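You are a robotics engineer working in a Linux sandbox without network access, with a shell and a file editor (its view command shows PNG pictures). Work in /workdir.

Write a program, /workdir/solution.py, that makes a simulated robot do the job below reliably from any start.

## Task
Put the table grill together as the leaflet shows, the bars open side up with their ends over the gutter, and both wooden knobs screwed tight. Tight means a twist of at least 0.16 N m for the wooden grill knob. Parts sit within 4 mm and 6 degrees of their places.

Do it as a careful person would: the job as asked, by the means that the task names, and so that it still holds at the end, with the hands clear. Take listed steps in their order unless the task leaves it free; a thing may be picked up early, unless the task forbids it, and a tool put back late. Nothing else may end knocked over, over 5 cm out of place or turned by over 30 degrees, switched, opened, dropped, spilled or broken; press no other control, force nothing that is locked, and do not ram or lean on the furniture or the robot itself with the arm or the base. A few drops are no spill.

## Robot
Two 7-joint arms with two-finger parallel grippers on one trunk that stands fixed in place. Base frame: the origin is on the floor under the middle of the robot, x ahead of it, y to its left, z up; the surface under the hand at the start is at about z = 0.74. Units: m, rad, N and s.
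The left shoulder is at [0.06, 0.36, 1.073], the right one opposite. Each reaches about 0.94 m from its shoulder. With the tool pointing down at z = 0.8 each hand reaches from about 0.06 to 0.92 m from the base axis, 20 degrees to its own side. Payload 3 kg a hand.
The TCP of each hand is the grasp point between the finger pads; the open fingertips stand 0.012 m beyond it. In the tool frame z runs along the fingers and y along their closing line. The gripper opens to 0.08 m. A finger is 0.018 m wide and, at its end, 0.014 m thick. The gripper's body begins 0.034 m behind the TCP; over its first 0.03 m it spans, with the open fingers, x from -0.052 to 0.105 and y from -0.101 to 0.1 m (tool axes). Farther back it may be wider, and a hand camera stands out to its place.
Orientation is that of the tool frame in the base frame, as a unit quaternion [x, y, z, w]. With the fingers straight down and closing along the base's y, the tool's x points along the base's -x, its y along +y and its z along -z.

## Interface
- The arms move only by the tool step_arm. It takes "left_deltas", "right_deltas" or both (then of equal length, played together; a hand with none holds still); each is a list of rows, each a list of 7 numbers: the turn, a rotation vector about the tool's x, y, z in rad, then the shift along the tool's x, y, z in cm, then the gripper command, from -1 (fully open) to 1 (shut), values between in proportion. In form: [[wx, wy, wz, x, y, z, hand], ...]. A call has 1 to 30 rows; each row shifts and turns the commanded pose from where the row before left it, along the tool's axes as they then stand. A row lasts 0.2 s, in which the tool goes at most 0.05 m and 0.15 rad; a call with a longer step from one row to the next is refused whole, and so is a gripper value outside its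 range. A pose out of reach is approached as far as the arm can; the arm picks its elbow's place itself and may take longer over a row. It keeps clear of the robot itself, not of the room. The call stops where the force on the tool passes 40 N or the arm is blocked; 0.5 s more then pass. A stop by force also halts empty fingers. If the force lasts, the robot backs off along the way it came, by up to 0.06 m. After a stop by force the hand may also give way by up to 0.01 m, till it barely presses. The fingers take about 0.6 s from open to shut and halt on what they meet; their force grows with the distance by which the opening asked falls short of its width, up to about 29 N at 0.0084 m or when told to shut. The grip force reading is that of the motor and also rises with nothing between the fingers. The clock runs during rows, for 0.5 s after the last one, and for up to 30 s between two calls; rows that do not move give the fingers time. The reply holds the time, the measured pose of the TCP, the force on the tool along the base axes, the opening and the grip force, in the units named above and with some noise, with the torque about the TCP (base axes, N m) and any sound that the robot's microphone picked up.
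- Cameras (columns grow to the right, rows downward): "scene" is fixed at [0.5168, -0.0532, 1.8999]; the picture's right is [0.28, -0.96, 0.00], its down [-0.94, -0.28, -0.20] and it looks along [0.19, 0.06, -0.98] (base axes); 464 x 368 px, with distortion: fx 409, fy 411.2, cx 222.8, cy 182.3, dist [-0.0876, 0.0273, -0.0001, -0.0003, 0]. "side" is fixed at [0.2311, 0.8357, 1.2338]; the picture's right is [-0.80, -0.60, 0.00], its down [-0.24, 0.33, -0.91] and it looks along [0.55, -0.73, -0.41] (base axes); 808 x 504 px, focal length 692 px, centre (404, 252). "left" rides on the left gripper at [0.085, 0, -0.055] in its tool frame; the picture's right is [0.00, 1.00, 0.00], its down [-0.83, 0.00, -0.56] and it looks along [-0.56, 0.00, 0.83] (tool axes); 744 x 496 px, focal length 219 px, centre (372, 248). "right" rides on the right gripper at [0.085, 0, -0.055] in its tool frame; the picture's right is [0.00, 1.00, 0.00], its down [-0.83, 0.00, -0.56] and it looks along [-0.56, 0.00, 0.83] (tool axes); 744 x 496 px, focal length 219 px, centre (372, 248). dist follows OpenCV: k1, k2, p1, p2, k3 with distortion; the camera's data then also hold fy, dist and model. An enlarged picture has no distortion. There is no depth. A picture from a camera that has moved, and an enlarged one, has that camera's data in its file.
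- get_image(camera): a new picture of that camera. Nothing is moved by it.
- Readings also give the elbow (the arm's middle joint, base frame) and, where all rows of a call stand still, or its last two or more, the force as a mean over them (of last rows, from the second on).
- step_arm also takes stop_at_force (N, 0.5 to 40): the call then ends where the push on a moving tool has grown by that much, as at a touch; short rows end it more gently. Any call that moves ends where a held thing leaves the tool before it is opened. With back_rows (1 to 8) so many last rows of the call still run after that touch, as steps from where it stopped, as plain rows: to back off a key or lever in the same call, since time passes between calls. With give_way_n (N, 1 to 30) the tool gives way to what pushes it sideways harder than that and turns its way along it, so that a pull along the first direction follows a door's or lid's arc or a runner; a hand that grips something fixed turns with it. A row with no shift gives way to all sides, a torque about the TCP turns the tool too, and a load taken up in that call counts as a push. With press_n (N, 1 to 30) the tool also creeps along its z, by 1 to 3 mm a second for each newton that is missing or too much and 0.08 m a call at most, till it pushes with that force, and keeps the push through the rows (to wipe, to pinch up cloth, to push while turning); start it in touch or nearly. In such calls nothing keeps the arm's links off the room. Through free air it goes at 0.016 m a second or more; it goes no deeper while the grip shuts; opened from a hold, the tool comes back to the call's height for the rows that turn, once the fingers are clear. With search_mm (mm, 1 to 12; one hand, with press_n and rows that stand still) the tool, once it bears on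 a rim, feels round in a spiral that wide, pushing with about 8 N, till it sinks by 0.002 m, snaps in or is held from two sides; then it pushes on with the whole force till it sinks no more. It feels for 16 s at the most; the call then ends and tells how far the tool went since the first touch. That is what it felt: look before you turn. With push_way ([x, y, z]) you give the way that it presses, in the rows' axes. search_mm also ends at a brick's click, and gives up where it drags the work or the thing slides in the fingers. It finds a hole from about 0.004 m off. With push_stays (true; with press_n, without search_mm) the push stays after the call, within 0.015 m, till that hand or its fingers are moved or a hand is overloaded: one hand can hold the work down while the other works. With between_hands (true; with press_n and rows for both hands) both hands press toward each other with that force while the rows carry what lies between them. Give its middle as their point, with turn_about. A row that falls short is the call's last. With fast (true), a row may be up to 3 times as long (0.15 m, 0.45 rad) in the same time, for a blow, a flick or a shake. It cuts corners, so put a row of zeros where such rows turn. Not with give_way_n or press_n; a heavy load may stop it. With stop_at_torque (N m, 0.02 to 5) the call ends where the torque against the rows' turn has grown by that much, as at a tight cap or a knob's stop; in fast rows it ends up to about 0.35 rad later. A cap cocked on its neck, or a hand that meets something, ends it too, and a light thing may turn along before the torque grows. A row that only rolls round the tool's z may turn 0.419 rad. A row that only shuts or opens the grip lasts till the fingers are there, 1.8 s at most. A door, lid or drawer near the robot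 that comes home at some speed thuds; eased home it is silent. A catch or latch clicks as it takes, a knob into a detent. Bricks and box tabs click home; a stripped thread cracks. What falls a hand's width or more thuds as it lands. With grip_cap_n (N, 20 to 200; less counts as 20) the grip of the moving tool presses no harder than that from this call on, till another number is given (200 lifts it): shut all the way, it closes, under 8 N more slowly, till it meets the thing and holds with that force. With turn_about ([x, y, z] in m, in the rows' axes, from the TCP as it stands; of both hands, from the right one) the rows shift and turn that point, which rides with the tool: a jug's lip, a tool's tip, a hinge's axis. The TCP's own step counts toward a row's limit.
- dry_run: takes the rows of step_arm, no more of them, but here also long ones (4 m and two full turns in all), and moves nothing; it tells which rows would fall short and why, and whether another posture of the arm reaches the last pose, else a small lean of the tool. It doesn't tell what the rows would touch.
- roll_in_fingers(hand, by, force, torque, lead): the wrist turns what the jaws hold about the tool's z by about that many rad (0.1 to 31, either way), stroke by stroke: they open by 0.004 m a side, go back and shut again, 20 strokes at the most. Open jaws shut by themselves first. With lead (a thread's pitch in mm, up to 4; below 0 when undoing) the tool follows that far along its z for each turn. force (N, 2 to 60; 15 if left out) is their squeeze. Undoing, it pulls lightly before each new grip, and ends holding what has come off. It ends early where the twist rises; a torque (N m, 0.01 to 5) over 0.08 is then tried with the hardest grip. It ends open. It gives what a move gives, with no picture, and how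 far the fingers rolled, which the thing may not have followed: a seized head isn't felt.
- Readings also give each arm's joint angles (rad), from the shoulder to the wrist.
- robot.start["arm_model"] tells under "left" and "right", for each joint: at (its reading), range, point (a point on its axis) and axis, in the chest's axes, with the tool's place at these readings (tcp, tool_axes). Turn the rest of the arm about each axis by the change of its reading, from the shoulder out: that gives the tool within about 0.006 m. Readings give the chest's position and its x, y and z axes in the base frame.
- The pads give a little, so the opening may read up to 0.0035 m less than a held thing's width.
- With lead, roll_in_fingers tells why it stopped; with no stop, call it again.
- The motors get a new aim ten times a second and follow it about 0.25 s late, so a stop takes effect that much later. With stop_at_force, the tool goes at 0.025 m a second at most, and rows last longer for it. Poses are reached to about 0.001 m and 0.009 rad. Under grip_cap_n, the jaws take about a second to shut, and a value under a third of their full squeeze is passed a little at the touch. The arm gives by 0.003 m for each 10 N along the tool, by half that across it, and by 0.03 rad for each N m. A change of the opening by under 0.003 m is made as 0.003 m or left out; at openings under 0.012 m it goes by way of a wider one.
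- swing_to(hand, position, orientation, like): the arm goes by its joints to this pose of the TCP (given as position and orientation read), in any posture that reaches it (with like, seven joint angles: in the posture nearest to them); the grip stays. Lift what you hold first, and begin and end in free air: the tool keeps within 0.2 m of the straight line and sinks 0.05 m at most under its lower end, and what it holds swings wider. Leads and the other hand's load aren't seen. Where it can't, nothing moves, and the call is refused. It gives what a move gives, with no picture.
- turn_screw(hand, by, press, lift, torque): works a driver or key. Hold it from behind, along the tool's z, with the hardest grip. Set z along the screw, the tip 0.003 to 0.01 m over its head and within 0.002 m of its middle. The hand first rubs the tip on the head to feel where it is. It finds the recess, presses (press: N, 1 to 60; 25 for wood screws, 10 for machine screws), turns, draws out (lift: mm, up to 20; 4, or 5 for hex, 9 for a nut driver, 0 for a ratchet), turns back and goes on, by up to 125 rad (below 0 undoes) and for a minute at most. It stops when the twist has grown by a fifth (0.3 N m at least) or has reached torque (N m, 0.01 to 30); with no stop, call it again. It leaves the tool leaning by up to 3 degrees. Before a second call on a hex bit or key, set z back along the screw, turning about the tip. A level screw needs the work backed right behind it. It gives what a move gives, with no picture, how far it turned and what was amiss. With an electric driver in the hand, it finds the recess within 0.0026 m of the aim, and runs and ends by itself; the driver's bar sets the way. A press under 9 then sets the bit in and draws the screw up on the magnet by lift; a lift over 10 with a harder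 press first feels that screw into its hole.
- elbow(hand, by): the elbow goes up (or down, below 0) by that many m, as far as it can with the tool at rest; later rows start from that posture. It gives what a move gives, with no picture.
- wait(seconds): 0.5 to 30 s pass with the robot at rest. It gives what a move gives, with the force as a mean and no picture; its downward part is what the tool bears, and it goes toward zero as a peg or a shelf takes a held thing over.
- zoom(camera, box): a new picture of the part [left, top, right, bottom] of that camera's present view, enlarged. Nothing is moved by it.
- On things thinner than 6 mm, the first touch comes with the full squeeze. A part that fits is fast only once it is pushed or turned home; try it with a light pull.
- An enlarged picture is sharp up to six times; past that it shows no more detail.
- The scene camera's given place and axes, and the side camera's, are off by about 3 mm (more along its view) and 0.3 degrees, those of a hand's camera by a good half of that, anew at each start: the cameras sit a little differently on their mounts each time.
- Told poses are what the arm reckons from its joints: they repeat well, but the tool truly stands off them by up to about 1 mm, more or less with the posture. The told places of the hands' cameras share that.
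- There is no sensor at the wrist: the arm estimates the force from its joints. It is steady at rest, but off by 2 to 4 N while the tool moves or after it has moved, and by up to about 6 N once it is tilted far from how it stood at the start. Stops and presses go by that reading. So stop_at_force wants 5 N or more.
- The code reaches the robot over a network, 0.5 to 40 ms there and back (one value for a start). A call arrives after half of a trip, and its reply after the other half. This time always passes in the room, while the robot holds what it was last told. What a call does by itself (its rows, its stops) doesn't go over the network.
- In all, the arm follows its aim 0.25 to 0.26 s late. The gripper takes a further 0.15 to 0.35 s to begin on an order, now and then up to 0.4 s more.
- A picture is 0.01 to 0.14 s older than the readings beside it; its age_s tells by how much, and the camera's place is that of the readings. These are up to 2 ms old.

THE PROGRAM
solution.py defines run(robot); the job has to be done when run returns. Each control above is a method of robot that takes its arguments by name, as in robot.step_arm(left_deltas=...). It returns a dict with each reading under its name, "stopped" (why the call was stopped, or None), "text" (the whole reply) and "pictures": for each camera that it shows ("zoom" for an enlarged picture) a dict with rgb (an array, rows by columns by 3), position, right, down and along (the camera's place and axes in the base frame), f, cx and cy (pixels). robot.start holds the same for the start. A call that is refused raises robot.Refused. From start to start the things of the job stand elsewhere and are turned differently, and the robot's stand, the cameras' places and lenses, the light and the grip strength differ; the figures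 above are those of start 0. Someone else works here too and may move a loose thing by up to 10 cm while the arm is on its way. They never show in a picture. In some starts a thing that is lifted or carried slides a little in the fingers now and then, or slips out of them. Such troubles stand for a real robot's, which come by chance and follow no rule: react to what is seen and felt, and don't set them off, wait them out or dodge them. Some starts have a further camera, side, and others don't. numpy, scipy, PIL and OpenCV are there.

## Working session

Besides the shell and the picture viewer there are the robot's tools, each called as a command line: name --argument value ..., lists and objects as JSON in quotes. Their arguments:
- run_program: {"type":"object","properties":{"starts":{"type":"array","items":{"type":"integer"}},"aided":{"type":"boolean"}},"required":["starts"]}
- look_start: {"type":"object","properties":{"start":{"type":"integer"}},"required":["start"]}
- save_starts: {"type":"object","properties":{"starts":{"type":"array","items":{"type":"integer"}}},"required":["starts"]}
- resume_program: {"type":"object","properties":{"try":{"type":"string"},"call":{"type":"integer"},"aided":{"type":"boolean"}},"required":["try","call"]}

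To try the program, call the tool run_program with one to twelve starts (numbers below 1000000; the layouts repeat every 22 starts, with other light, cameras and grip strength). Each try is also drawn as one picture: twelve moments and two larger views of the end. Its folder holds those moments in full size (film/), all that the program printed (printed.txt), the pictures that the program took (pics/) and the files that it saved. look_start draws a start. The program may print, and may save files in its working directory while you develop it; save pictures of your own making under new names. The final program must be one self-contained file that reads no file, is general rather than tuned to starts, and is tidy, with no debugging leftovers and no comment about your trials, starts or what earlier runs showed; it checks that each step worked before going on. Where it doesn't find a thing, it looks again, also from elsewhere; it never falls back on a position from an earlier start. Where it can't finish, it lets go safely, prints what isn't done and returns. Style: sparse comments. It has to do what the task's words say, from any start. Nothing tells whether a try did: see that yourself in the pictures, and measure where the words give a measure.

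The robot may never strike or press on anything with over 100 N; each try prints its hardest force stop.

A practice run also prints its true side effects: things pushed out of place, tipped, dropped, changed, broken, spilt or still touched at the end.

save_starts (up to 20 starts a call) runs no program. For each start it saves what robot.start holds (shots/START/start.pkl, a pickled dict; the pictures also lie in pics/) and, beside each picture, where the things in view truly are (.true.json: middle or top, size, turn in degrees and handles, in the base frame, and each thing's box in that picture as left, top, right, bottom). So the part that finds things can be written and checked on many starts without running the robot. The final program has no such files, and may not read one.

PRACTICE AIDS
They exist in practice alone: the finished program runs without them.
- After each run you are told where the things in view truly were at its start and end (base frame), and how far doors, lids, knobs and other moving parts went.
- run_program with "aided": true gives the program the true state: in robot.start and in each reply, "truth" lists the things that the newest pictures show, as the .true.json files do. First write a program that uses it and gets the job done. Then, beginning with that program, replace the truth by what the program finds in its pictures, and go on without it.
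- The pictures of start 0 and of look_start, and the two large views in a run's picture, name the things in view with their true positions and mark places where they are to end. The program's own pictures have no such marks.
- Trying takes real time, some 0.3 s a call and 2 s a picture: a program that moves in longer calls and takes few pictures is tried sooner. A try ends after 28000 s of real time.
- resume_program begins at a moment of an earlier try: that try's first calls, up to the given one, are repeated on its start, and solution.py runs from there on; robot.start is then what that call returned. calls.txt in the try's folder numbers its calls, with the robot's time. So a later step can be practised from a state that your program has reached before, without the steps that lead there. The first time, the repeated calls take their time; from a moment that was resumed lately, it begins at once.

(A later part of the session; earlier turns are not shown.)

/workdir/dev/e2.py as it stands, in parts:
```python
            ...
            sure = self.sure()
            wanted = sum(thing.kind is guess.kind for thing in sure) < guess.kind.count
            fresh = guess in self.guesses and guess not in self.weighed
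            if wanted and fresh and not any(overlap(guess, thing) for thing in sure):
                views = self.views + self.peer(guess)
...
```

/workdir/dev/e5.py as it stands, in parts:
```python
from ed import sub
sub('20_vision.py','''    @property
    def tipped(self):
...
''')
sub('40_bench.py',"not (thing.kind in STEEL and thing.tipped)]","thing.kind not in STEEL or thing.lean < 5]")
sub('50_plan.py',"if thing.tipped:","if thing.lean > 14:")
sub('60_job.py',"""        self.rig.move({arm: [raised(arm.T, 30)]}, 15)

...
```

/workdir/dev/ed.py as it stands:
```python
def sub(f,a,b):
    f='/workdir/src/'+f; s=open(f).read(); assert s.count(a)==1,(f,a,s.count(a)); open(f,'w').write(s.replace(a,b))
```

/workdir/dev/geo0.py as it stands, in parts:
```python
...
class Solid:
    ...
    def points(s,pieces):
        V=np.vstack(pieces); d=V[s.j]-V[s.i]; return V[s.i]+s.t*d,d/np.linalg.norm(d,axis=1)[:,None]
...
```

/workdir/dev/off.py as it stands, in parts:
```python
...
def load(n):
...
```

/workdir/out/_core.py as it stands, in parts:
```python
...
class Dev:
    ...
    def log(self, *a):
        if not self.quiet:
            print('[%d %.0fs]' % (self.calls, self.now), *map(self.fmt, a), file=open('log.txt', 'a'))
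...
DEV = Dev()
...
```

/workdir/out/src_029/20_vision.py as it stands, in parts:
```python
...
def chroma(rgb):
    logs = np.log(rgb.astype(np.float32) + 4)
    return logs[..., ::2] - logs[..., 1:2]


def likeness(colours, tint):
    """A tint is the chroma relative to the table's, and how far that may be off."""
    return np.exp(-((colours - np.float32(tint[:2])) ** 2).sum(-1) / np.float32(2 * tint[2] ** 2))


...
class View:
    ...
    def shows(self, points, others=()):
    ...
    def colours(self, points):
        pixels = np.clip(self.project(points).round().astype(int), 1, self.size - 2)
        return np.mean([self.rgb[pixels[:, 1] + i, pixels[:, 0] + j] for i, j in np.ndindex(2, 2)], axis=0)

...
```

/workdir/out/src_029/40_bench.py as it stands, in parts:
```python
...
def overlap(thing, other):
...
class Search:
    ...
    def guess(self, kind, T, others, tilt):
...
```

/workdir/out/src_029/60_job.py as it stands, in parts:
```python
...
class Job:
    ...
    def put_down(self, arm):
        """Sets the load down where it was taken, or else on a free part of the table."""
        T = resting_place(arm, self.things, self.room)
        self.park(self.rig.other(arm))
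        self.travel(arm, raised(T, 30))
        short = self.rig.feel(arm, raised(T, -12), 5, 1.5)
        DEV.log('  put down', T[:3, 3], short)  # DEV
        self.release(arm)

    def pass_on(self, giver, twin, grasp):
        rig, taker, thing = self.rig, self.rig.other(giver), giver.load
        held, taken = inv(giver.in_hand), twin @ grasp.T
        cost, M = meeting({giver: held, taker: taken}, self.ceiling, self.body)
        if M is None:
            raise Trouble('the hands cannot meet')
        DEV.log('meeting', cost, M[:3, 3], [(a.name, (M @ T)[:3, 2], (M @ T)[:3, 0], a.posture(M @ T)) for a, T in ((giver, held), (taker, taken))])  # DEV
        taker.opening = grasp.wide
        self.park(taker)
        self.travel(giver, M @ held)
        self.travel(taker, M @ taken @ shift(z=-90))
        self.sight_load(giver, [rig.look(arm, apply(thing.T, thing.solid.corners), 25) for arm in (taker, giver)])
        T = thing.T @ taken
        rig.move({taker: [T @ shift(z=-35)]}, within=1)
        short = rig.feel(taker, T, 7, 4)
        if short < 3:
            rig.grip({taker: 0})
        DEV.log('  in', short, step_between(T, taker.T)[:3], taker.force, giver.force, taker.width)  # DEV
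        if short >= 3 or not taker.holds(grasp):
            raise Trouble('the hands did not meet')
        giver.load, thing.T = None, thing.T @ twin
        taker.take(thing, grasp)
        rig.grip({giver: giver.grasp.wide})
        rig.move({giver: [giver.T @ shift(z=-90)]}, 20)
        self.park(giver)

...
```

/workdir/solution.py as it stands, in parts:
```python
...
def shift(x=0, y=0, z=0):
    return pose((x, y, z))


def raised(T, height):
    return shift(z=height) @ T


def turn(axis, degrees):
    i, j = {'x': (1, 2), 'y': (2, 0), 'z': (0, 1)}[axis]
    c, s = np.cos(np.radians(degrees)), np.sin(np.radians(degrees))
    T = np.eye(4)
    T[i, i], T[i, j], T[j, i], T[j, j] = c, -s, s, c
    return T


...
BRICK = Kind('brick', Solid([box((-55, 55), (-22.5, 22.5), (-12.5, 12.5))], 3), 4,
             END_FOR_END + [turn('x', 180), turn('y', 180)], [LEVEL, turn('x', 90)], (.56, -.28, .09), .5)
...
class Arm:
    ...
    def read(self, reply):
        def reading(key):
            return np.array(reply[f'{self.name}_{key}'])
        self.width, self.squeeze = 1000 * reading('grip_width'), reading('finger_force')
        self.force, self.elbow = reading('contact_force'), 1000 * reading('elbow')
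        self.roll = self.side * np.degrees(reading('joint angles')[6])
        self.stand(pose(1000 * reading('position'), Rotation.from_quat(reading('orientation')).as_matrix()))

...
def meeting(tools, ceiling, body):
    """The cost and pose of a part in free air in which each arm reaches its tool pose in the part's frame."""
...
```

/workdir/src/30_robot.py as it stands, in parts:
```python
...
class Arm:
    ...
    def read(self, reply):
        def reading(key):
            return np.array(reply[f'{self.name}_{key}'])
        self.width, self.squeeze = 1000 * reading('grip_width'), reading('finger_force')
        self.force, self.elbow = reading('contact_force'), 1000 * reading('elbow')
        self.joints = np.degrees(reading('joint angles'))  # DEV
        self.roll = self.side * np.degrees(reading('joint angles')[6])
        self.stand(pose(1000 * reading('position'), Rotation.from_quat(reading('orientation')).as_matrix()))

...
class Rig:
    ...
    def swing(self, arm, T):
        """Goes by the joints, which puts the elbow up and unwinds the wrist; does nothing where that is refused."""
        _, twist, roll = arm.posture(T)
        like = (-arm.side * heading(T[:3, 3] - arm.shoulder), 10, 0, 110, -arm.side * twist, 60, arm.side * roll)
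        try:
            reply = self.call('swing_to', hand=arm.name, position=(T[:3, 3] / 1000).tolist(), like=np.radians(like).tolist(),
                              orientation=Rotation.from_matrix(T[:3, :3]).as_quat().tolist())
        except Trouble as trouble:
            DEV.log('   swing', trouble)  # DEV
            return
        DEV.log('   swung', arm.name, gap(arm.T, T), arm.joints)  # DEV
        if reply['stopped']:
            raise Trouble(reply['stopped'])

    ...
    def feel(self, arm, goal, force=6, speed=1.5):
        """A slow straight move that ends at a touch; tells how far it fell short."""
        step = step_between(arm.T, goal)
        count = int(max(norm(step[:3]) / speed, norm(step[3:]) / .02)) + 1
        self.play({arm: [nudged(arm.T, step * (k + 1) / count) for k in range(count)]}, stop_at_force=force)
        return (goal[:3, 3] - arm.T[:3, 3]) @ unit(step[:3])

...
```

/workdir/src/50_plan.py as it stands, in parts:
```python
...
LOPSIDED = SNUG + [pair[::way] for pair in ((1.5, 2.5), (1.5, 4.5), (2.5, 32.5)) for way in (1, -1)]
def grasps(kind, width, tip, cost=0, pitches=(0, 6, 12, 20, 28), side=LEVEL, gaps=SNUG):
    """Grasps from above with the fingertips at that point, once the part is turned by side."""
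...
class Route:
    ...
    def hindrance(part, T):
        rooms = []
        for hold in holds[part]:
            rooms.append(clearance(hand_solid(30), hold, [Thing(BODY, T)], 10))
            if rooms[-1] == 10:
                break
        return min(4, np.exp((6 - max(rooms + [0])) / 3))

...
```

```bash
cd /workdir/dev && python3 - <<'EOF'
from ed import sub
sub('30_robot.py', "        except Trouble as trouble:\n            DEV.log('   swing', trouble)  # DEV\n", "        except Trouble:\n            DEV.log('   swing refused')  # DEV\n")
sub('30_robot.py', "        self.force, self.elbow = reading('contact_force'), 1000 * reading('elbow')\n", "        self.elbow = 1000 * reading('elbow')\n        self.force = reading('contact_force')  # DEV\n")
sub('60_job.py', "        short = self.rig.feel(arm, raised(T, -12), 5, 1.5)\n        DEV.log('  put down', T[:3, 3], short)  # DEV\n", "        self.rig.feel(arm, raised(T, -12), 5, 1.5)\n        DEV.log('  put down', T[:3, 3], arm.T[:3, 3])  # DEV\n")
sub('60_job.py', "        cost, M = meeting({giver: held, taker: taken}, self.ceiling, self.body)\n", "        M = meeting({giver: held, taker: taken}, self.ceiling, self.body)[1]\n")
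sub('60_job.py', "DEV.log('meeting', cost, M", "DEV.log('meeting', M")
EOF
python3 build.py final; for n in 591 1074 1238 1494 1550; do sed -n ${n}p ../solution.py; done; grep -n "DEV\|truth\|open(" ../solution.py; awk 'NF==0{b++; if(b>2) print NR} NF{b=0}' ../solution.py; grep -n "#" ../solution.py
```

```text
    shares = [likeness(chroma(view.colours(points[view.shows(points, {thing, *others})])) - view.camera.white, thing.kind.tint)
        return sum(thing.kind is guess.kind for thing in sure) < guess.kind.count and not any(overlap(guess, t) for t in sure)
    BRICK: [grasp for z, cost in ((-2.5, 0), (2, .5), (4.5, 2)) for grasp in grasps(BRICK, 45, (0, 0, z), cost, gaps=LOPSIDED)],
    places = (shift(*spot) @ turn('z', yaw) @ rest for rest in load.kind.rests for spot in spots for yaw in range(0, 360, 30))
            best = min(best, (cost + sum(hindrance(part, T) - hindrance(part, shift(z=-1000)) for part in parts), T), key=first)
23:# ---------------------------------------------------------------- poses
88:# ---------------------------------------------------------------- shapes
128:        # An edge that is buried, or lies flat in the union's surface, is no edge.
303:# ---------------------------------------------------------------- pictures and model fitting
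309:    # What is left of the gradient after blurring is shade, not an edge.
654:                # The template was made for the cell's middle; undo the parallax of being off it.
683:# ---------------------------------------------------------------- arms and cameras
940:# ---------------------------------------------------------------- what lies where
1006:    # Long parts that lie in line, one over the other, are one and the same seen twice.
1042:    # For each round: how many ways of lying are tried, how tilted a part may be, and how high it lies.
1065:        # A bearer looks much the same a notch farther on, and a knob end for end.
1168:# ---------------------------------------------------------------- grasps and plans
1242:    # A lying knob taken aslant from its head's side can be stood on its stud by the same hand.
1261:        # Where a wall is too near for the fingers, a brick is set on one edge and let go leaning.
1281:        # A bar's roll shows poorly, and its notches leave it none.
1605:# ---------------------------------------------------------------- the job
1642:    # Moving about
1692:    # Looking
1798:    # Handling
1811:        # These count only for as long as the body stays where it is.
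2000:        # The knob slips in the fingers at a twist that goes with their strength.
2017:    # The steps
```

```bash
cd /workdir/dev && python3 - <<'EOF'
from ed import sub
sub('20_vision.py', """    shares = [likeness(chroma(view.colours(points[view.shows(points, {thing, *others})])) - view.camera.white, thing.kind.tint)
              for view in views]
""", """    colours = [chroma(view.colours(points[view.shows(points, {thing, *others})])) - view.camera.white for view in views]
    shares = [likeness(seen, thing.kind.tint) for seen in colours]
""")
sub('40_bench.py', """        return sum(thing.kind is guess.kind for thing in sure) < guess.kind.count and not any(overlap(guess, t) for t in sure)
""", """        wanted = sum(thing.kind is guess.kind for thing in sure) < guess.kind.count
        return wanted and not any(overlap(guess, thing) for thing in sure)
""")
sub('50_plan.py', """    BRICK: [grasp for z, cost in ((-2.5, 0), (2, .5), (4.5, 2)) for grasp in grasps(BRICK, 45, (0, 0, z), cost, gaps=LOPSIDED)],
""", """    BRICK: [grasp for z, cost in ((-2.5, 0), (2, .5), (4.5, 2))
            for grasp in grasps(BRICK, 45, (0, 0, z), cost, gaps=LOPSIDED)],
""")
sub('50_plan.py', """    places = (shift(*spot) @ turn('z', yaw) @ rest for rest in load.kind.rests for spot in spots for yaw in range(0, 360, 30))
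""", """    places = (shift(*spot) @ turn('z', yaw) @ rest
              for rest, spot, yaw in itertools.product(load.kind.rests, spots, range(0, 360, 30)))
""")
sub('50_plan.py', """            best = min(best, (cost + sum(hindrance(part, T) - hindrance(part, shift(z=-1000)) for part in parts), T), key=first)
""", """            cost += sum(hindrance(part, T) - hindrance(part, shift(z=-1000)) for part in parts)
            best = min(best, (cost, T), key=first)
""")
sub('60_job.py', """        except Trouble as trouble:
            print(trouble)
            DEV.log('!!!!!!!! TROUBLE', trouble)  # DEV
""", """        except Exception as trouble:
            print('Setback:', trouble)
            DEV.log('!!!!!!!! TROUBLE', trouble)  # DEV
            isinstance(trouble, Trouble) or DEV.log('!!!!!!!! CRASH', __import__('traceback').format_exc())  # DEV
""")
sub('60_job.py', """            except Trouble as trouble:
                print(trouble)
""", """            except Trouble as trouble:
                print('Setback:', trouble)
""")
EOF
python3 build.py final; awk 'length>124{print NR": "length}' ../solution.py; python3 -c "import ast;ast.parse(open('/workdir/solution.py').read())"; python3 build.py; cat stat.py
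```

```text
865: 125
1140: 125
1310: 125
import sys,re,glob,numpy as np,collections
D=collections.defaultdict(list)
for f in sum([glob.glob(f'/workdir/runs/{a}*/log.txt') for a in sys.argv[1:]],[]):
    kind=None
    for l in open(f):
        m=re.search(r'== fill (\w+)',l)
        if m: kind=m[1]
        m=re.search(r'\]\s+(seen|held|left|survey)?\s*(\w+) \[.*? m ([\d.]+) (?:err\[(.*?)\])?',l)
        if m:
            D[(m[1] or '',m[2],'m')].append(float(m[3]))
            if m[4]: D[(m[1] or '',m[2],'err')].append(np.linalg.norm(np.array(m[4].split(),float)))
        m=re.search(r'miss \(([\d.]+) ([\d.]+)\)',l)
        if m: D[('miss',kind,'mm')].append(float(m[1])); D[('miss',kind,'deg')].append(float(m[2]))
        m=re.search(r'slid \[(.*?)\]',l)
        if m and 'held' in l: v=np.array(m[1].split(),float); D[('slid',kind,'mm')].append(np.linalg.norm(v[:3])); D[('slid',kind,'deg')].append(np.linalg.norm(v[3:]))
        m=re.search(r'shut ([\d.]+)',l)
        if m: D[('shut',kind,'')].append(float(m[1]))
for k in sorted(D,key=str): print(' '.join(map(str,k)).ljust(22),len(D[k]),np.percentile(D[k],[0,5,50,95,100]).round(2))
```

run_program --starts '[110,111,112,113,114,115,116,117,118,119,120]' --aided true

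```text
start 110: the program ran to its end; ended at 1186 s after 642 calls; force stops 0; side effects: none; picture: runs/030_start110/film.png
truly, at the start (base frame, m): table grill body middle [0.674, 0.047, 0.781], turned -96.0 degrees; grill bar middle [0.816, 0.494, 0.766], turned -90.0 degrees; grill bar middle [0.816, 0.456, 0.766], turned -90.0 degrees; grill bar middle [0.815, 0.418, 0.766], turned -90.0 degrees; grill bar middle [0.815, 0.38, 0.766], turned -90.0 degrees; grill bar middle [0.815, 0.342, 0.766], turned -90.0 degrees; grill bar middle [0.815, 0.304, 0.766], turned -90.0 degrees; notched bearer middle [0.751, -0.21, 0.766], turned 0.0 degrees; notched bearer middle [0.751, -0.247, 0.766], turned 0.0 degrees; grease gutter middle [0.75, -0.295, 0.762], turned 0.0 degrees; fire brick middle [0.678, -0.348, 0.763], turned -90.0 degrees; fire brick middle [0.678, -0.412, 0.763], turned -90.0 degrees; fire brick middle [0.822, -0.349, 0.763], turned -90.0 degrees; fire brick middle [0.822, -0.413, 0.763], turned -90.0 degrees; wooden grill knob middle [0.637, 0.431, 0.767], turned 129.0 degrees; wooden grill knob middle [0.637, 0.344, 0.767], turned -73.0 degrees
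truly, at the end (base frame, m): table grill body middle [0.624, 0.031, 0.781], turned -90.0 degrees; grill bar middle [0.634, 0.093, 0.828], turned -90.0 degrees; grill bar middle [0.635, 0.135, 0.828], turned -90.0 degrees; grill bar middle [0.636, 0.051, 0.828], turned 90.0 degrees; grill bar middle [0.636, 0.009, 0.828], turned 90.0 degrees; grill bar middle [0.636, -0.033, 0.828], turned 90.0 degrees; grill bar middle [0.635, -0.075, 0.828], turned -90.0 degrees; notched bearer middle [0.57, 0.03, 0.811], turned 90.0 degrees; notched bearer middle [0.714, 0.03, 0.817], turned 90.0 degrees; grease gutter middle [0.539, 0.03, 0.797], turned 90.0 degrees; fire brick middle [0.641, -0.064, 0.772], turned -90.0 degrees; fire brick middle [0.641, -0.002, 0.772], turned -90.0 degrees; fire brick middle [0.641, 0.127, 0.772], turned -90.0 degrees; fire brick middle [0.641, 0.063, 0.772], turned -90.0 degrees; wooden grill knob middle [0.641, -0.142, 0.828], turned -136.0 degrees; wooden grill knob middle [0.642, 0.204, 0.828], turned 120.0 degrees

start 111: the program ran to its end; ended at 1207 s after 676 calls; force stops 1, the hardest at 40 N; side effects: none; picture: runs/030_start111/film.png
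truly, at the start (base frame, m): table grill body middle [0.746, 0.074, 0.781], turned -159.0 degrees; grill bar middle [0.852, 0.492, 0.766], turned -89.0 degrees; grill bar middle [0.853, 0.454, 0.766], turned -89.0 degrees; grill bar middle [0.854, 0.416, 0.766], turned -89.0 degrees; grill bar middle [0.855, 0.378, 0.766], turned -89.0 degrees; grill bar middle [0.856, 0.34, 0.766], turned -89.0 degrees; grill bar middle [0.856, 0.302, 0.766], turned -89.0 degrees; notched bearer middle [0.8, -0.205, 0.766], turned 0.0 degrees; notched bearer middle [0.8, -0.242, 0.766], turned 0.0 degrees; grease gutter middle [0.8, -0.29, 0.762], turned 0.0 degrees; fire brick middle [0.728, -0.344, 0.763], turned -90.0 degrees; fire brick middle [0.728, -0.408, 0.763], turned -90.0 degrees; fire brick middle [0.872, -0.344, 0.763], turned -90.0 degrees; fire brick middle [0.872, -0.408, 0.763], turned -90.0 degrees; wooden grill knob middle [0.66, 0.456, 0.767], turned 132.0 degrees; wooden grill knob middle [0.702, 0.344, 0.777], turned -179.0 degrees
truly, at the end (base frame, m): table grill body middle [0.653, 0.019, 0.781], turned -91.0 degrees; grill bar middle [0.663, 0.123, 0.828], turned -91.0 degrees; grill bar middle [0.665, 0.081, 0.828], turned 89.0 degrees; grill bar middle [0.665, 0.039, 0.828], turned 89.0 degrees; grill bar middle [0.664, -0.003, 0.828], turned 90.0 degrees; grill bar middle [0.663, -0.045, 0.828], turned 89.0 degrees; grill bar middle [0.663, -0.087, 0.828], turned -90.0 degrees; notched bearer middle [0.598, 0.018, 0.811], turned 90.0 degrees; notched bearer middle [0.742, 0.017, 0.817], turned 89.0 degrees; grease gutter middle [0.567, 0.019, 0.797], turned 90.0 degrees; fire brick middle [0.668, -0.077, 0.772], turned -91.0 degrees; fire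 brick middle [0.668, -0.013, 0.772], turned -90.0 degrees; fire brick middle [0.67, 0.112, 0.772], turned -90.0 degrees; fire brick middle [0.67, 0.049, 0.772], turned -91.0 degrees; wooden grill knob middle [0.671, 0.192, 0.828], turned 25.0 degrees; wooden grill knob middle [0.668, -0.154, 0.828], turned 138.0 degrees
Setback: the body did not follow

start 112: the program ran to its end; ended at 1192 s after 633 calls; force stops 0; side effects: none; picture: runs/030_start112/film.png
truly, at the start (base frame, m): table grill body middle [0.675, 0.076, 0.781], turned -90.0 degrees; grill bar middle [0.813, 0.535, 0.766], turned -89.0 degrees; grill bar middle [0.581, 0.536, 0.748], turned -178.0 degrees; grill bar middle [0.814, 0.459, 0.766], turned -89.0 degrees; grill bar middle [0.815, 0.421, 0.766], turned -89.0 degrees; grill bar middle [0.815, 0.383, 0.766], turned -89.0 degrees; grill bar middle [0.816, 0.345, 0.766], turned -89.0 degrees; notched bearer middle [0.75, -0.155, 0.766], turned 0.0 degrees; notched bearer middle [0.75, -0.192, 0.766], turned 0.0 degrees; grease gutter middle [0.75, -0.24, 0.762], turned 0.0 degrees; fire brick middle [0.678, -0.294, 0.763], turned -90.0 degrees; fire brick middle [0.678, -0.358, 0.763], turned -90.0 degrees; fire brick middle [0.822, -0.294, 0.763], turned -90.0 degrees; fire brick middle [0.822, -0.358, 0.763], turned -90.0 degrees; wooden grill knob middle [0.652, 0.52, 0.767], turned -26.0 degrees; wooden grill knob middle [0.648, 0.333, 0.767], turned 150.0 degrees
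truly, at the end (base frame, m): table grill body middle [0.615, 0.071, 0.781], turned -90.0 degrees; grill bar middle [0.624, 0.133, 0.828], turned -90.0 degrees; grill bar middle [0.625, 0.175, 0.828], turned -90.0 degrees; grill bar middle [0.625, 0.007, 0.828], turned -90.0 degrees; grill bar middle [0.626, 0.049, 0.828], turned -90.0 degrees; grill bar middle [0.625, 0.091, 0.828], turned -90.0 degrees; grill bar middle [0.626, -0.035, 0.828], turned -90.0 degrees; notched bearer middle [0.704, 0.071, 0.817], turned 90.0 degrees; notched bearer middle [0.56, 0.07, 0.811], turned 90.0 degrees; grease gutter middle [0.529, 0.072, 0.797], turned 90.0 degrees; fire brick middle [0.632, -0.025, 0.772], turned -90.0 degrees; fire brick middle [0.632, 0.04, 0.772], turned -89.0 degrees; fire brick middle [0.632, 0.164, 0.772], turned -89.0 degrees; fire brick middle [0.631, 0.103, 0.772], turned -90.0 degrees; wooden grill knob middle [0.632, 0.244, 0.828], turned 125.0 degrees; wooden grill knob middle [0.632, -0.102, 0.828], turned -134.0 degrees

start 113: the program ran to its end; ended at 1200 s after 637 calls; force stops 0; side effects: none; picture: runs/030_start113/film.png
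truly, at the start (base frame, m): table grill body middle [0.719, -0.138, 0.781], turned -3.0 degrees; grill bar middle [0.806, 0.388, 0.766], turned -86.0 degrees; grill bar middle [0.808, 0.35, 0.766], turned -86.0 degrees; grill bar middle [0.811, 0.312, 0.766], turned -86.0 degrees; grill bar middle [0.814, 0.275, 0.766], turned -86.0 degrees; grill bar middle [0.817, 0.237, 0.766], turned -86.0 degrees; grill bar middle [0.819, 0.199, 0.766], turned -86.0 degrees; notched bearer middle [0.75, -0.305, 0.766], turned 0.0 degrees; notched bearer middle [0.75, -0.342, 0.766], turned 0.0 degrees; grease gutter middle [0.75, -0.39, 0.762], turned 0.0 degrees; fire brick middle [0.678, -0.444, 0.763], turned -90.0 degrees; fire brick middle [0.678, -0.508, 0.763], turned -90.0 degrees; fire brick middle [0.822, -0.444, 0.763], turned -90.0 degrees; fire brick middle [0.822, -0.508, 0.763], turned -90.0 degrees; wooden grill knob middle [0.623, 0.32, 0.767], turned 49.0 degrees; wooden grill knob middle [0.625, 0.24, 0.767], turned -61.0 degrees
truly, at the end (base frame, m): table grill body middle [0.632, -0.029, 0.781], turned -89.0 degrees; grill bar middle [0.643, 0.033, 0.828], turned -89.0 degrees; grill bar middle [0.643, 0.075, 0.828], turned -89.0 degrees; grill bar middle [0.643, -0.009, 0.828], turned 91.0 degrees; grill bar middle [0.645, -0.051, 0.828], turned 91.0 degrees; grill bar middle [0.644, -0.093, 0.828], turned 91.0 degrees; grill bar middle [0.645, -0.135, 0.828], turned -89.0 degrees; notched bearer middle [0.577, -0.031, 0.811], turned 91.0 degrees; notched bearer middle [0.721, -0.029, 0.817], turned 91.0 degrees; grease gutter middle [0.547, -0.029, 0.797], turned 91.0 degrees; fire brick middle [0.648, 0.067, 0.772], turned -89.0 degrees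; fire brick middle [0.65, -0.062, 0.772], turned -89.0 degrees; fire brick middle [0.65, -0.123, 0.772], turned -89.0 degrees; fire brick middle [0.648, 0.001, 0.772], turned -89.0 degrees; wooden grill knob middle [0.652, -0.202, 0.828], turned -146.0 degrees; wooden grill knob middle [0.647, 0.144, 0.828], turned -131.0 degrees

start 114: the program ran to its end; ended at 1028 s after 543 calls; force stops 0; side effects: none; picture: runs/030_start114/film.png
truly, at the start (base frame, m): table grill body middle [0.702, -0.125, 0.781], turned -90.0 degrees; grill bar middle [0.585, 0.327, 0.748], turned 170.0 degrees; grill bar middle [0.799, 0.294, 0.766], turned -89.0 degrees; grill bar middle [0.799, 0.256, 0.766], turned -89.0 degrees; grill bar middle [0.8, 0.218, 0.766], turned -89.0 degrees; grill bar middle [0.8, 0.18, 0.766], turned -89.0 degrees; grill bar middle [0.801, 0.142, 0.766], turned -89.0 degrees; notched bearer middle [0.75, -0.355, 0.766], turned 0.0 degrees; notched bearer middle [0.75, -0.392, 0.766], turned 0.0 degrees; grease gutter middle [0.75, -0.44, 0.762], turned 0.0 degrees; fire brick middle [0.678, -0.494, 0.763], turned -90.0 degrees; fire brick middle [0.678, -0.558, 0.763], turned -90.0 degrees; fire brick middle [0.822, -0.494, 0.763], turned -90.0 degrees; fire brick middle [0.822, -0.558, 0.763], turned -90.0 degrees; wooden grill knob middle [0.828, 0.345, 0.767], turned 79.0 degrees; wooden grill knob middle [0.659, 0.196, 0.767], turned -90.0 degrees
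truly, at the end (base frame, m): table grill body middle [0.614, -0.072, 0.781], turned -90.0 degrees; grill bar middle [0.624, 0.033, 0.828], turned 90.0 degrees; grill bar middle [0.624, -0.051, 0.828], turned -90.0 degrees; grill bar middle [0.624, -0.009, 0.828], turned -90.0 degrees; grill bar middle [0.625, -0.093, 0.828], turned 90.0 degrees; grill bar middle [0.625, -0.135, 0.828], turned 90.0 degrees; grill bar middle [0.624, -0.177, 0.828], turned -90.0 degrees; notched bearer middle [0.703, -0.072, 0.817], turned 90.0 degrees; notched bearer middle [0.56, -0.073, 0.811], turned 90.0 degrees; grease gutter middle [0.528, -0.072, 0.797], turned 90.0 degrees; fire brick middle [0.632, -0.168, 0.772], turned -90.0 degrees; fire brick middle [0.632, -0.105, 0.772], turned -90.0 degrees; fire brick middle [0.631, 0.024, 0.772], turned -90.0 degrees; fire brick middle [0.631, -0.041, 0.772], turned -90.0 degrees; wooden grill knob middle [0.631, 0.101, 0.828], turned 92.0 degrees; wooden grill knob middle [0.632, -0.245, 0.828], turned 137.0 degrees

start 115: the program ran to its end; ended at 1258 s after 697 calls; force stops 0; side effects: none; picture: runs/030_start115/film.png
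truly, at the start (base frame, m): table grill body middle [0.701, -0.061, 0.781], turned -82.0 degrees; grill bar middle [0.795, 0.38, 0.766], turned -90.0 degrees; grill bar middle [0.795, 0.342, 0.766], turned -90.0 degrees; grill bar middle [0.795, 0.304, 0.766], turned -90.0 degrees; grill bar middle [0.795, 0.266, 0.766], turned -90.0 degrees; grill bar middle [0.795, 0.228, 0.766], turned -90.0 degrees; grill bar middle [0.795, 0.19, 0.766], turned -90.0 degrees; notched bearer middle [0.75, -0.305, 0.766], turned 0.0 degrees; notched bearer middle [0.75, -0.342, 0.766], turned 0.0 degrees; grease gutter middle [0.75, -0.39, 0.762], turned 0.0 degrees; fire brick middle [0.678, -0.444, 0.763], turned -90.0 degrees; fire brick middle [0.678, -0.508, 0.763], turned -90.0 degrees; fire brick middle [0.822, -0.444, 0.763], turned -90.0 degrees; fire brick middle [0.822, -0.508, 0.763], turned -90.0 degrees; wooden grill knob middle [0.566, 0.329, 0.756], turned 3.0 degrees; wooden grill knob middle [0.647, 0.203, 0.767], turned -40.0 degrees
truly, at the end (base frame, m): table grill body middle [0.634, -0.042, 0.781], turned -90.0 degrees; grill bar middle [0.644, 0.021, 0.828], turned -89.0 degrees; grill bar middle [0.644, 0.063, 0.828], turned -89.0 degrees; grill bar middle [0.646, -0.021, 0.828], turned 91.0 degrees; grill bar middle [0.646, -0.063, 0.828], turned 91.0 degrees; grill bar middle [0.646, -0.105, 0.828], turned 91.0 degrees; grill bar middle [0.647, -0.147, 0.828], turned -89.0 degrees; notched bearer middle [0.579, -0.043, 0.811], turned 90.0 degrees; notched bearer middle [0.723, -0.041, 0.817], turned 90.0 degrees; grease gutter middle [0.548, -0.042, 0.797], turned 91.0 degrees; fire brick middle [0.652, -0.138, 0.772], turned -90.0 degrees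; fire brick middle [0.651, -0.074, 0.772], turned -89.0 degrees; fire brick middle [0.65, 0.051, 0.772], turned -90.0 degrees; fire brick middle [0.651, -0.011, 0.772], turned -89.0 degrees; wooden grill knob middle [0.651, 0.131, 0.828], turned 172.0 degrees; wooden grill knob middle [0.653, -0.215, 0.828], turned 169.0 degrees
Setback: the brick does not stay put in the fingers
Setback: the brick does not stay put in the fingers
Setback: the knob is not where it was

start 116: the program ran to its end; ended at 1162 s after 652 calls; force stops 0; side effects: none; picture: runs/030_start116/film.png
truly, at the start (base frame, m): table grill body middle [0.721, 0.084, 0.781], turned -91.0 degrees; grill bar middle [0.769, 0.534, 0.766], turned -90.0 degrees; grill bar middle [0.769, 0.496, 0.766], turned -90.0 degrees; grill bar middle [0.769, 0.458, 0.766], turned -90.0 degrees; grill bar middle [0.769, 0.42, 0.766], turned -90.0 degrees; grill bar middle [0.769, 0.382, 0.766], turned -90.0 degrees; grill bar middle [0.769, 0.344, 0.766], turned -90.0 degrees; notched bearer middle [0.75, -0.155, 0.766], turned 0.0 degrees; notched bearer middle [0.75, -0.192, 0.766], turned 0.0 degrees; grease gutter middle [0.75, -0.24, 0.762], turned 0.0 degrees; fire brick middle [0.678, -0.294, 0.763], turned -90.0 degrees; fire brick middle [0.678, -0.358, 0.763], turned -90.0 degrees; fire brick middle [0.822, -0.294, 0.763], turned -90.0 degrees; fire brick middle [0.822, -0.358, 0.763], turned -90.0 degrees; wooden grill knob middle [0.624, 0.546, 0.767], turned -115.0 degrees; wooden grill knob middle [0.614, 0.347, 0.767], turned -36.0 degrees
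truly, at the end (base frame, m): table grill body middle [0.614, 0.069, 0.781], turned -90.0 degrees; grill bar middle [0.624, 0.132, 0.828], turned -90.0 degrees; grill bar middle [0.624, 0.174, 0.828], turned -90.0 degrees; grill bar middle [0.624, 0.09, 0.828], turned 90.0 degrees; grill bar middle [0.624, 0.048, 0.828], turned 90.0 degrees; grill bar middle [0.624, 0.006, 0.828], turned 90.0 degrees; grill bar middle [0.624, -0.036, 0.828], turned -90.0 degrees; notched bearer middle [0.703, 0.069, 0.817], turned 90.0 degrees; notched bearer middle [0.559, 0.068, 0.811], turned 90.0 degrees; grease gutter middle [0.528, 0.069, 0.797], turned 90.0 degrees; fire brick middle [0.631, -0.025, 0.772], turned -90.0 degrees; fire brick middle [0.631, 0.037, 0.772], turned -90.0 degrees; fire brick middle [0.631, 0.165, 0.772], turned -90.0 degrees; fire brick middle [0.63, 0.101, 0.772], turned -89.0 degrees; wooden grill knob middle [0.632, -0.104, 0.828], turned -130.0 degrees; wooden grill knob middle [0.631, 0.242, 0.828], turned 108.0 degrees
Setback: stopped in row 5 (left hand): the held thing left the tool; the commanded pose is now the measured one

start 117: the program ran to its end; ended at 1046 s after 559 calls; force stops 0; side effects: none; picture: runs/030_start117/film.png
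truly, at the start (base frame, m): table grill body middle [0.803, 0.035, 0.781], turned 88.0 degrees; grill bar middle [0.837, 0.491, 0.766], turned -91.0 degrees; grill bar middle [0.837, 0.453, 0.766], turned -91.0 degrees; grill bar middle [0.836, 0.415, 0.766], turned -91.0 degrees; grill bar middle [0.835, 0.377, 0.766], turned -91.0 degrees; grill bar middle [0.834, 0.339, 0.766], turned -91.0 degrees; grill bar middle [0.834, 0.301, 0.766], turned -91.0 degrees; notched bearer middle [0.8, -0.205, 0.766], turned 0.0 degrees; notched bearer middle [0.8, -0.242, 0.766], turned 0.0 degrees; grease gutter middle [0.8, -0.29, 0.762], turned 0.0 degrees; fire brick middle [0.728, -0.344, 0.763], turned -90.0 degrees; fire brick middle [0.728, -0.408, 0.763], turned -90.0 degrees; fire brick middle [0.872, -0.344, 0.763], turned -90.0 degrees; fire brick middle [0.872, -0.408, 0.763], turned -90.0 degrees; wooden grill knob middle [0.626, 0.263, 0.756], turned -109.0 degrees; wooden grill knob middle [0.657, 0.339, 0.767], turned -123.0 degrees
truly, at the end (base frame, m): table grill body middle [0.68, 0.011, 0.781], turned 90.0 degrees; grill bar middle [0.667, 0.073, 0.828], turned -90.0 degrees; grill bar middle [0.668, 0.115, 0.828], turned -90.0 degrees; grill bar middle [0.668, 0.031, 0.828], turned 90.0 degrees; grill bar middle [0.669, -0.011, 0.828], turned 90.0 degrees; grill bar middle [0.669, -0.053, 0.828], turned 90.0 degrees; grill bar middle [0.669, -0.095, 0.828], turned -90.0 degrees; notched bearer middle [0.734, 0.01, 0.811], turned 90.0 degrees; notched bearer middle [0.59, 0.01, 0.817], turned 90.0 degrees; grease gutter middle [0.766, 0.01, 0.797], turned 90.0 degrees; fire brick middle [0.661, -0.084, 0.772], turned -90.0 degrees; fire brick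 middle [0.661, -0.022, 0.772], turned -90.0 degrees; fire brick middle [0.661, 0.106, 0.772], turned -90.0 degrees; fire brick middle [0.661, 0.042, 0.772], turned -90.0 degrees; wooden grill knob middle [0.663, 0.184, 0.828], turned -79.0 degrees; wooden grill knob middle [0.662, -0.162, 0.828], turned 146.0 degrees

start 118: the program ran to its end; ended at 1064 s after 586 calls; force stops 0; side effects: none; picture: runs/030_start118/film.png
truly, at the start (base frame, m): table grill body middle [0.691, -0.061, 0.781], turned -86.0 degrees; grill bar middle [0.775, 0.381, 0.766], turned -89.0 degrees; grill bar middle [0.776, 0.343, 0.766], turned -89.0 degrees; grill bar middle [0.776, 0.305, 0.766], turned -89.0 degrees; grill bar middle [0.776, 0.267, 0.766], turned -89.0 degrees; grill bar middle [0.777, 0.229, 0.766], turned -89.0 degrees; grill bar middle [0.777, 0.191, 0.766], turned -89.0 degrees; notched bearer middle [0.75, -0.305, 0.766], turned 0.0 degrees; notched bearer middle [0.75, -0.342, 0.766], turned 0.0 degrees; grease gutter middle [0.75, -0.39, 0.762], turned 0.0 degrees; fire brick middle [0.678, -0.444, 0.763], turned -90.0 degrees; fire brick middle [0.678, -0.508, 0.763], turned -90.0 degrees; fire brick middle [0.822, -0.444, 0.763], turned -90.0 degrees; fire brick middle [0.822, -0.508, 0.763], turned -90.0 degrees; wooden grill knob middle [0.624, 0.313, 0.767], turned 1.0 degrees; wooden grill knob middle [0.624, 0.234, 0.777], turned -179.0 degrees
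truly, at the end (base frame, m): table grill body middle [0.625, -0.049, 0.781], turned -90.0 degrees; grill bar middle [0.634, 0.013, 0.828], turned -90.0 degrees; grill bar middle [0.637, 0.055, 0.828], turned -90.0 degrees; grill bar middle [0.636, -0.029, 0.828], turned 90.0 degrees; grill bar middle [0.636, -0.071, 0.828], turned 90.0 degrees; grill bar middle [0.635, -0.113, 0.828], turned 90.0 degrees; grill bar middle [0.634, -0.155, 0.828], turned -90.0 degrees; notched bearer middle [0.714, -0.05, 0.817], turned 90.0 degrees; notched bearer middle [0.57, -0.05, 0.811], turned 90.0 degrees; grease gutter middle [0.539, -0.049, 0.797], turned 90.0 degrees; fire brick middle [0.642, -0.145, 0.772], turned -90.0 degrees; fire brick middle [0.642, -0.082, 0.772], turned -90.0 degrees; fire brick middle [0.642, 0.046, 0.772], turned -90.0 degrees; fire brick middle [0.641, -0.018, 0.772], turned -90.0 degrees; wooden grill knob middle [0.642, -0.222, 0.828], turned -15.0 degrees; wooden grill knob middle [0.642, 0.124, 0.828], turned -177.0 degrees
Setback: there is no room to take the knob so

start 119: the program ran to its end; ended at 1601 s after 985 calls; force stops 2, the hardest at 40 N; side effects: grill knob on the floor; grill knob on the floor; picture: runs/030_start119/film.png
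truly, at the start (base frame, m): table grill body middle [0.727, 0.004, 0.781], turned 178.0 degrees; grill bar middle [0.805, 0.436, 0.766], turned -86.0 degrees; grill bar middle [0.808, 0.398, 0.766], turned -86.0 degrees; grill bar middle [0.811, 0.36, 0.766], turned -86.0 degrees; grill bar middle [0.813, 0.322, 0.766], turned -86.0 degrees; grill bar middle [0.816, 0.284, 0.766], turned -86.0 degrees; grill bar middle [0.819, 0.246, 0.766], turned -86.0 degrees; notched bearer middle [0.75, -0.255, 0.766], turned 0.0 degrees; notched bearer middle [0.75, -0.292, 0.766], turned 0.0 degrees; grease gutter middle [0.75, -0.34, 0.762], turned 0.0 degrees; fire brick middle [0.678, -0.394, 0.763], turned -90.0 degrees; fire brick middle [0.678, -0.458, 0.763], turned -90.0 degrees; fire brick middle [0.822, -0.394, 0.763], turned -90.0 degrees; fire brick middle [0.822, -0.458, 0.763], turned -90.0 degrees; wooden grill knob middle [0.59, 0.358, 0.756], turned 61.0 degrees; wooden grill knob middle [0.625, 0.287, 0.767], turned -179.0 degrees
truly, at the end (base frame, m): table grill body middle [0.689, 0.033, 0.781], turned -90.0 degrees; grill bar middle [0.698, 0.095, 0.828], turned -90.0 degrees; grill bar middle [0.698, 0.137, 0.828], turned -90.0 degrees; grill bar middle [0.7, 0.053, 0.828], turned 90.0 degrees; grill bar middle [0.701, 0.011, 0.828], turned 90.0 degrees; grill bar middle [0.7, -0.031, 0.828], turned 90.0 degrees; grill bar middle [0.699, -0.073, 0.828], turned -90.0 degrees; notched bearer middle [0.634, 0.032, 0.811], turned 90.0 degrees; notched bearer middle [0.778, 0.033, 0.817], turned 90.0 degrees; grease gutter middle [0.604, 0.033, 0.797], turned 90.0 degrees; fire brick middle [0.707, -0.063, 0.772], turned -90.0 degrees; fire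 brick middle [0.706, 0.001, 0.772], turned -90.0 degrees; fire brick middle [0.706, 0.127, 0.772], turned -90.0 degrees; fire brick middle [0.706, 0.065, 0.772], turned -89.0 degrees; wooden grill knob middle [0.834, 0.254, 0.016], turned -137.0 degrees; wooden grill knob middle [0.23, 0.412, 0.016], turned -63.0 degrees
Setback: the knob is not where it was
Setback: the body did not follow
Setback: the body did not follow
Setback: no knob is in sight
Setback: the knob is not where it was
Setback: no knob is in sight
Setback: no knob is in sight
Setback: no knob is in sight
Setback: no knob is in sight
Setback: no knob is in sight
Setback: no knob is in sight
Setback: no knob is in sight
Not done: 2 x knob

start 120: the program ran to its end; ended at 1149 s after 641 calls; force stops 0; side effects: none; picture: runs/030_start120/film.png
truly, at the start (base frame, m): table grill body middle [0.767, -0.014, 0.781], turned 97.0 degrees; grill bar middle [0.851, 0.443, 0.766], turned -91.0 degrees; grill bar middle [0.851, 0.405, 0.766], turned -91.0 degrees; grill bar middle [0.85, 0.367, 0.766], turned -91.0 degrees; grill bar middle [0.85, 0.329, 0.766], turned -91.0 degrees; grill bar middle [0.849, 0.291, 0.766], turned -91.0 degrees; grill bar middle [0.848, 0.253, 0.766], turned -91.0 degrees; notched bearer middle [0.8, -0.255, 0.766], turned 0.0 degrees; notched bearer middle [0.8, -0.292, 0.766], turned 0.0 degrees; grease gutter middle [0.8, -0.34, 0.762], turned 0.0 degrees; fire brick middle [0.728, -0.394, 0.763], turned -90.0 degrees; fire brick middle [0.728, -0.458, 0.763], turned -90.0 degrees; fire brick middle [0.872, -0.394, 0.763], turned -90.0 degrees; fire brick middle [0.872, -0.458, 0.763], turned -90.0 degrees; wooden grill knob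 middle [0.687, 0.438, 0.767], turned -90.0 degrees; wooden grill knob middle [0.67, 0.247, 0.767], turned -155.0 degrees
truly, at the end (base frame, m): table grill body middle [0.69, -0.03, 0.781], turned 90.0 degrees; grill bar middle [0.678, 0.033, 0.828], turned -90.0 degrees; grill bar middle [0.679, 0.075, 0.828], turned -90.0 degrees; grill bar middle [0.678, -0.009, 0.828], turned 90.0 degrees; grill bar middle [0.678, -0.051, 0.828], turned 90.0 degrees; grill bar middle [0.678, -0.093, 0.828], turned 90.0 degrees; grill bar middle [0.679, -0.135, 0.828], turned -90.0 degrees; notched bearer middle [0.744, -0.03, 0.811], turned 90.0 degrees; notched bearer middle [0.6, -0.03, 0.817], turned 90.0 degrees; grease gutter middle [0.777, -0.03, 0.797], turned 90.0 degrees; fire brick middle [0.672, -0.124, 0.772], turned -90.0 degrees; fire brick middle [0.672, -0.063, 0.772], turned -90.0 degrees; fire brick middle [0.672, 0.066, 0.772], turned -90.0 degrees; fire brick middle [0.672, 0.002, 0.772], turned -90.0 degrees; wooden grill knob middle [0.672, 0.143, 0.828], turned 103.0 degrees; wooden grill knob middle [0.672, -0.203, 0.828], turned -163.0 degrees
Setback: stopped in row 5 (right hand): the held thing left the tool; the commanded pose is now the measured one
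```

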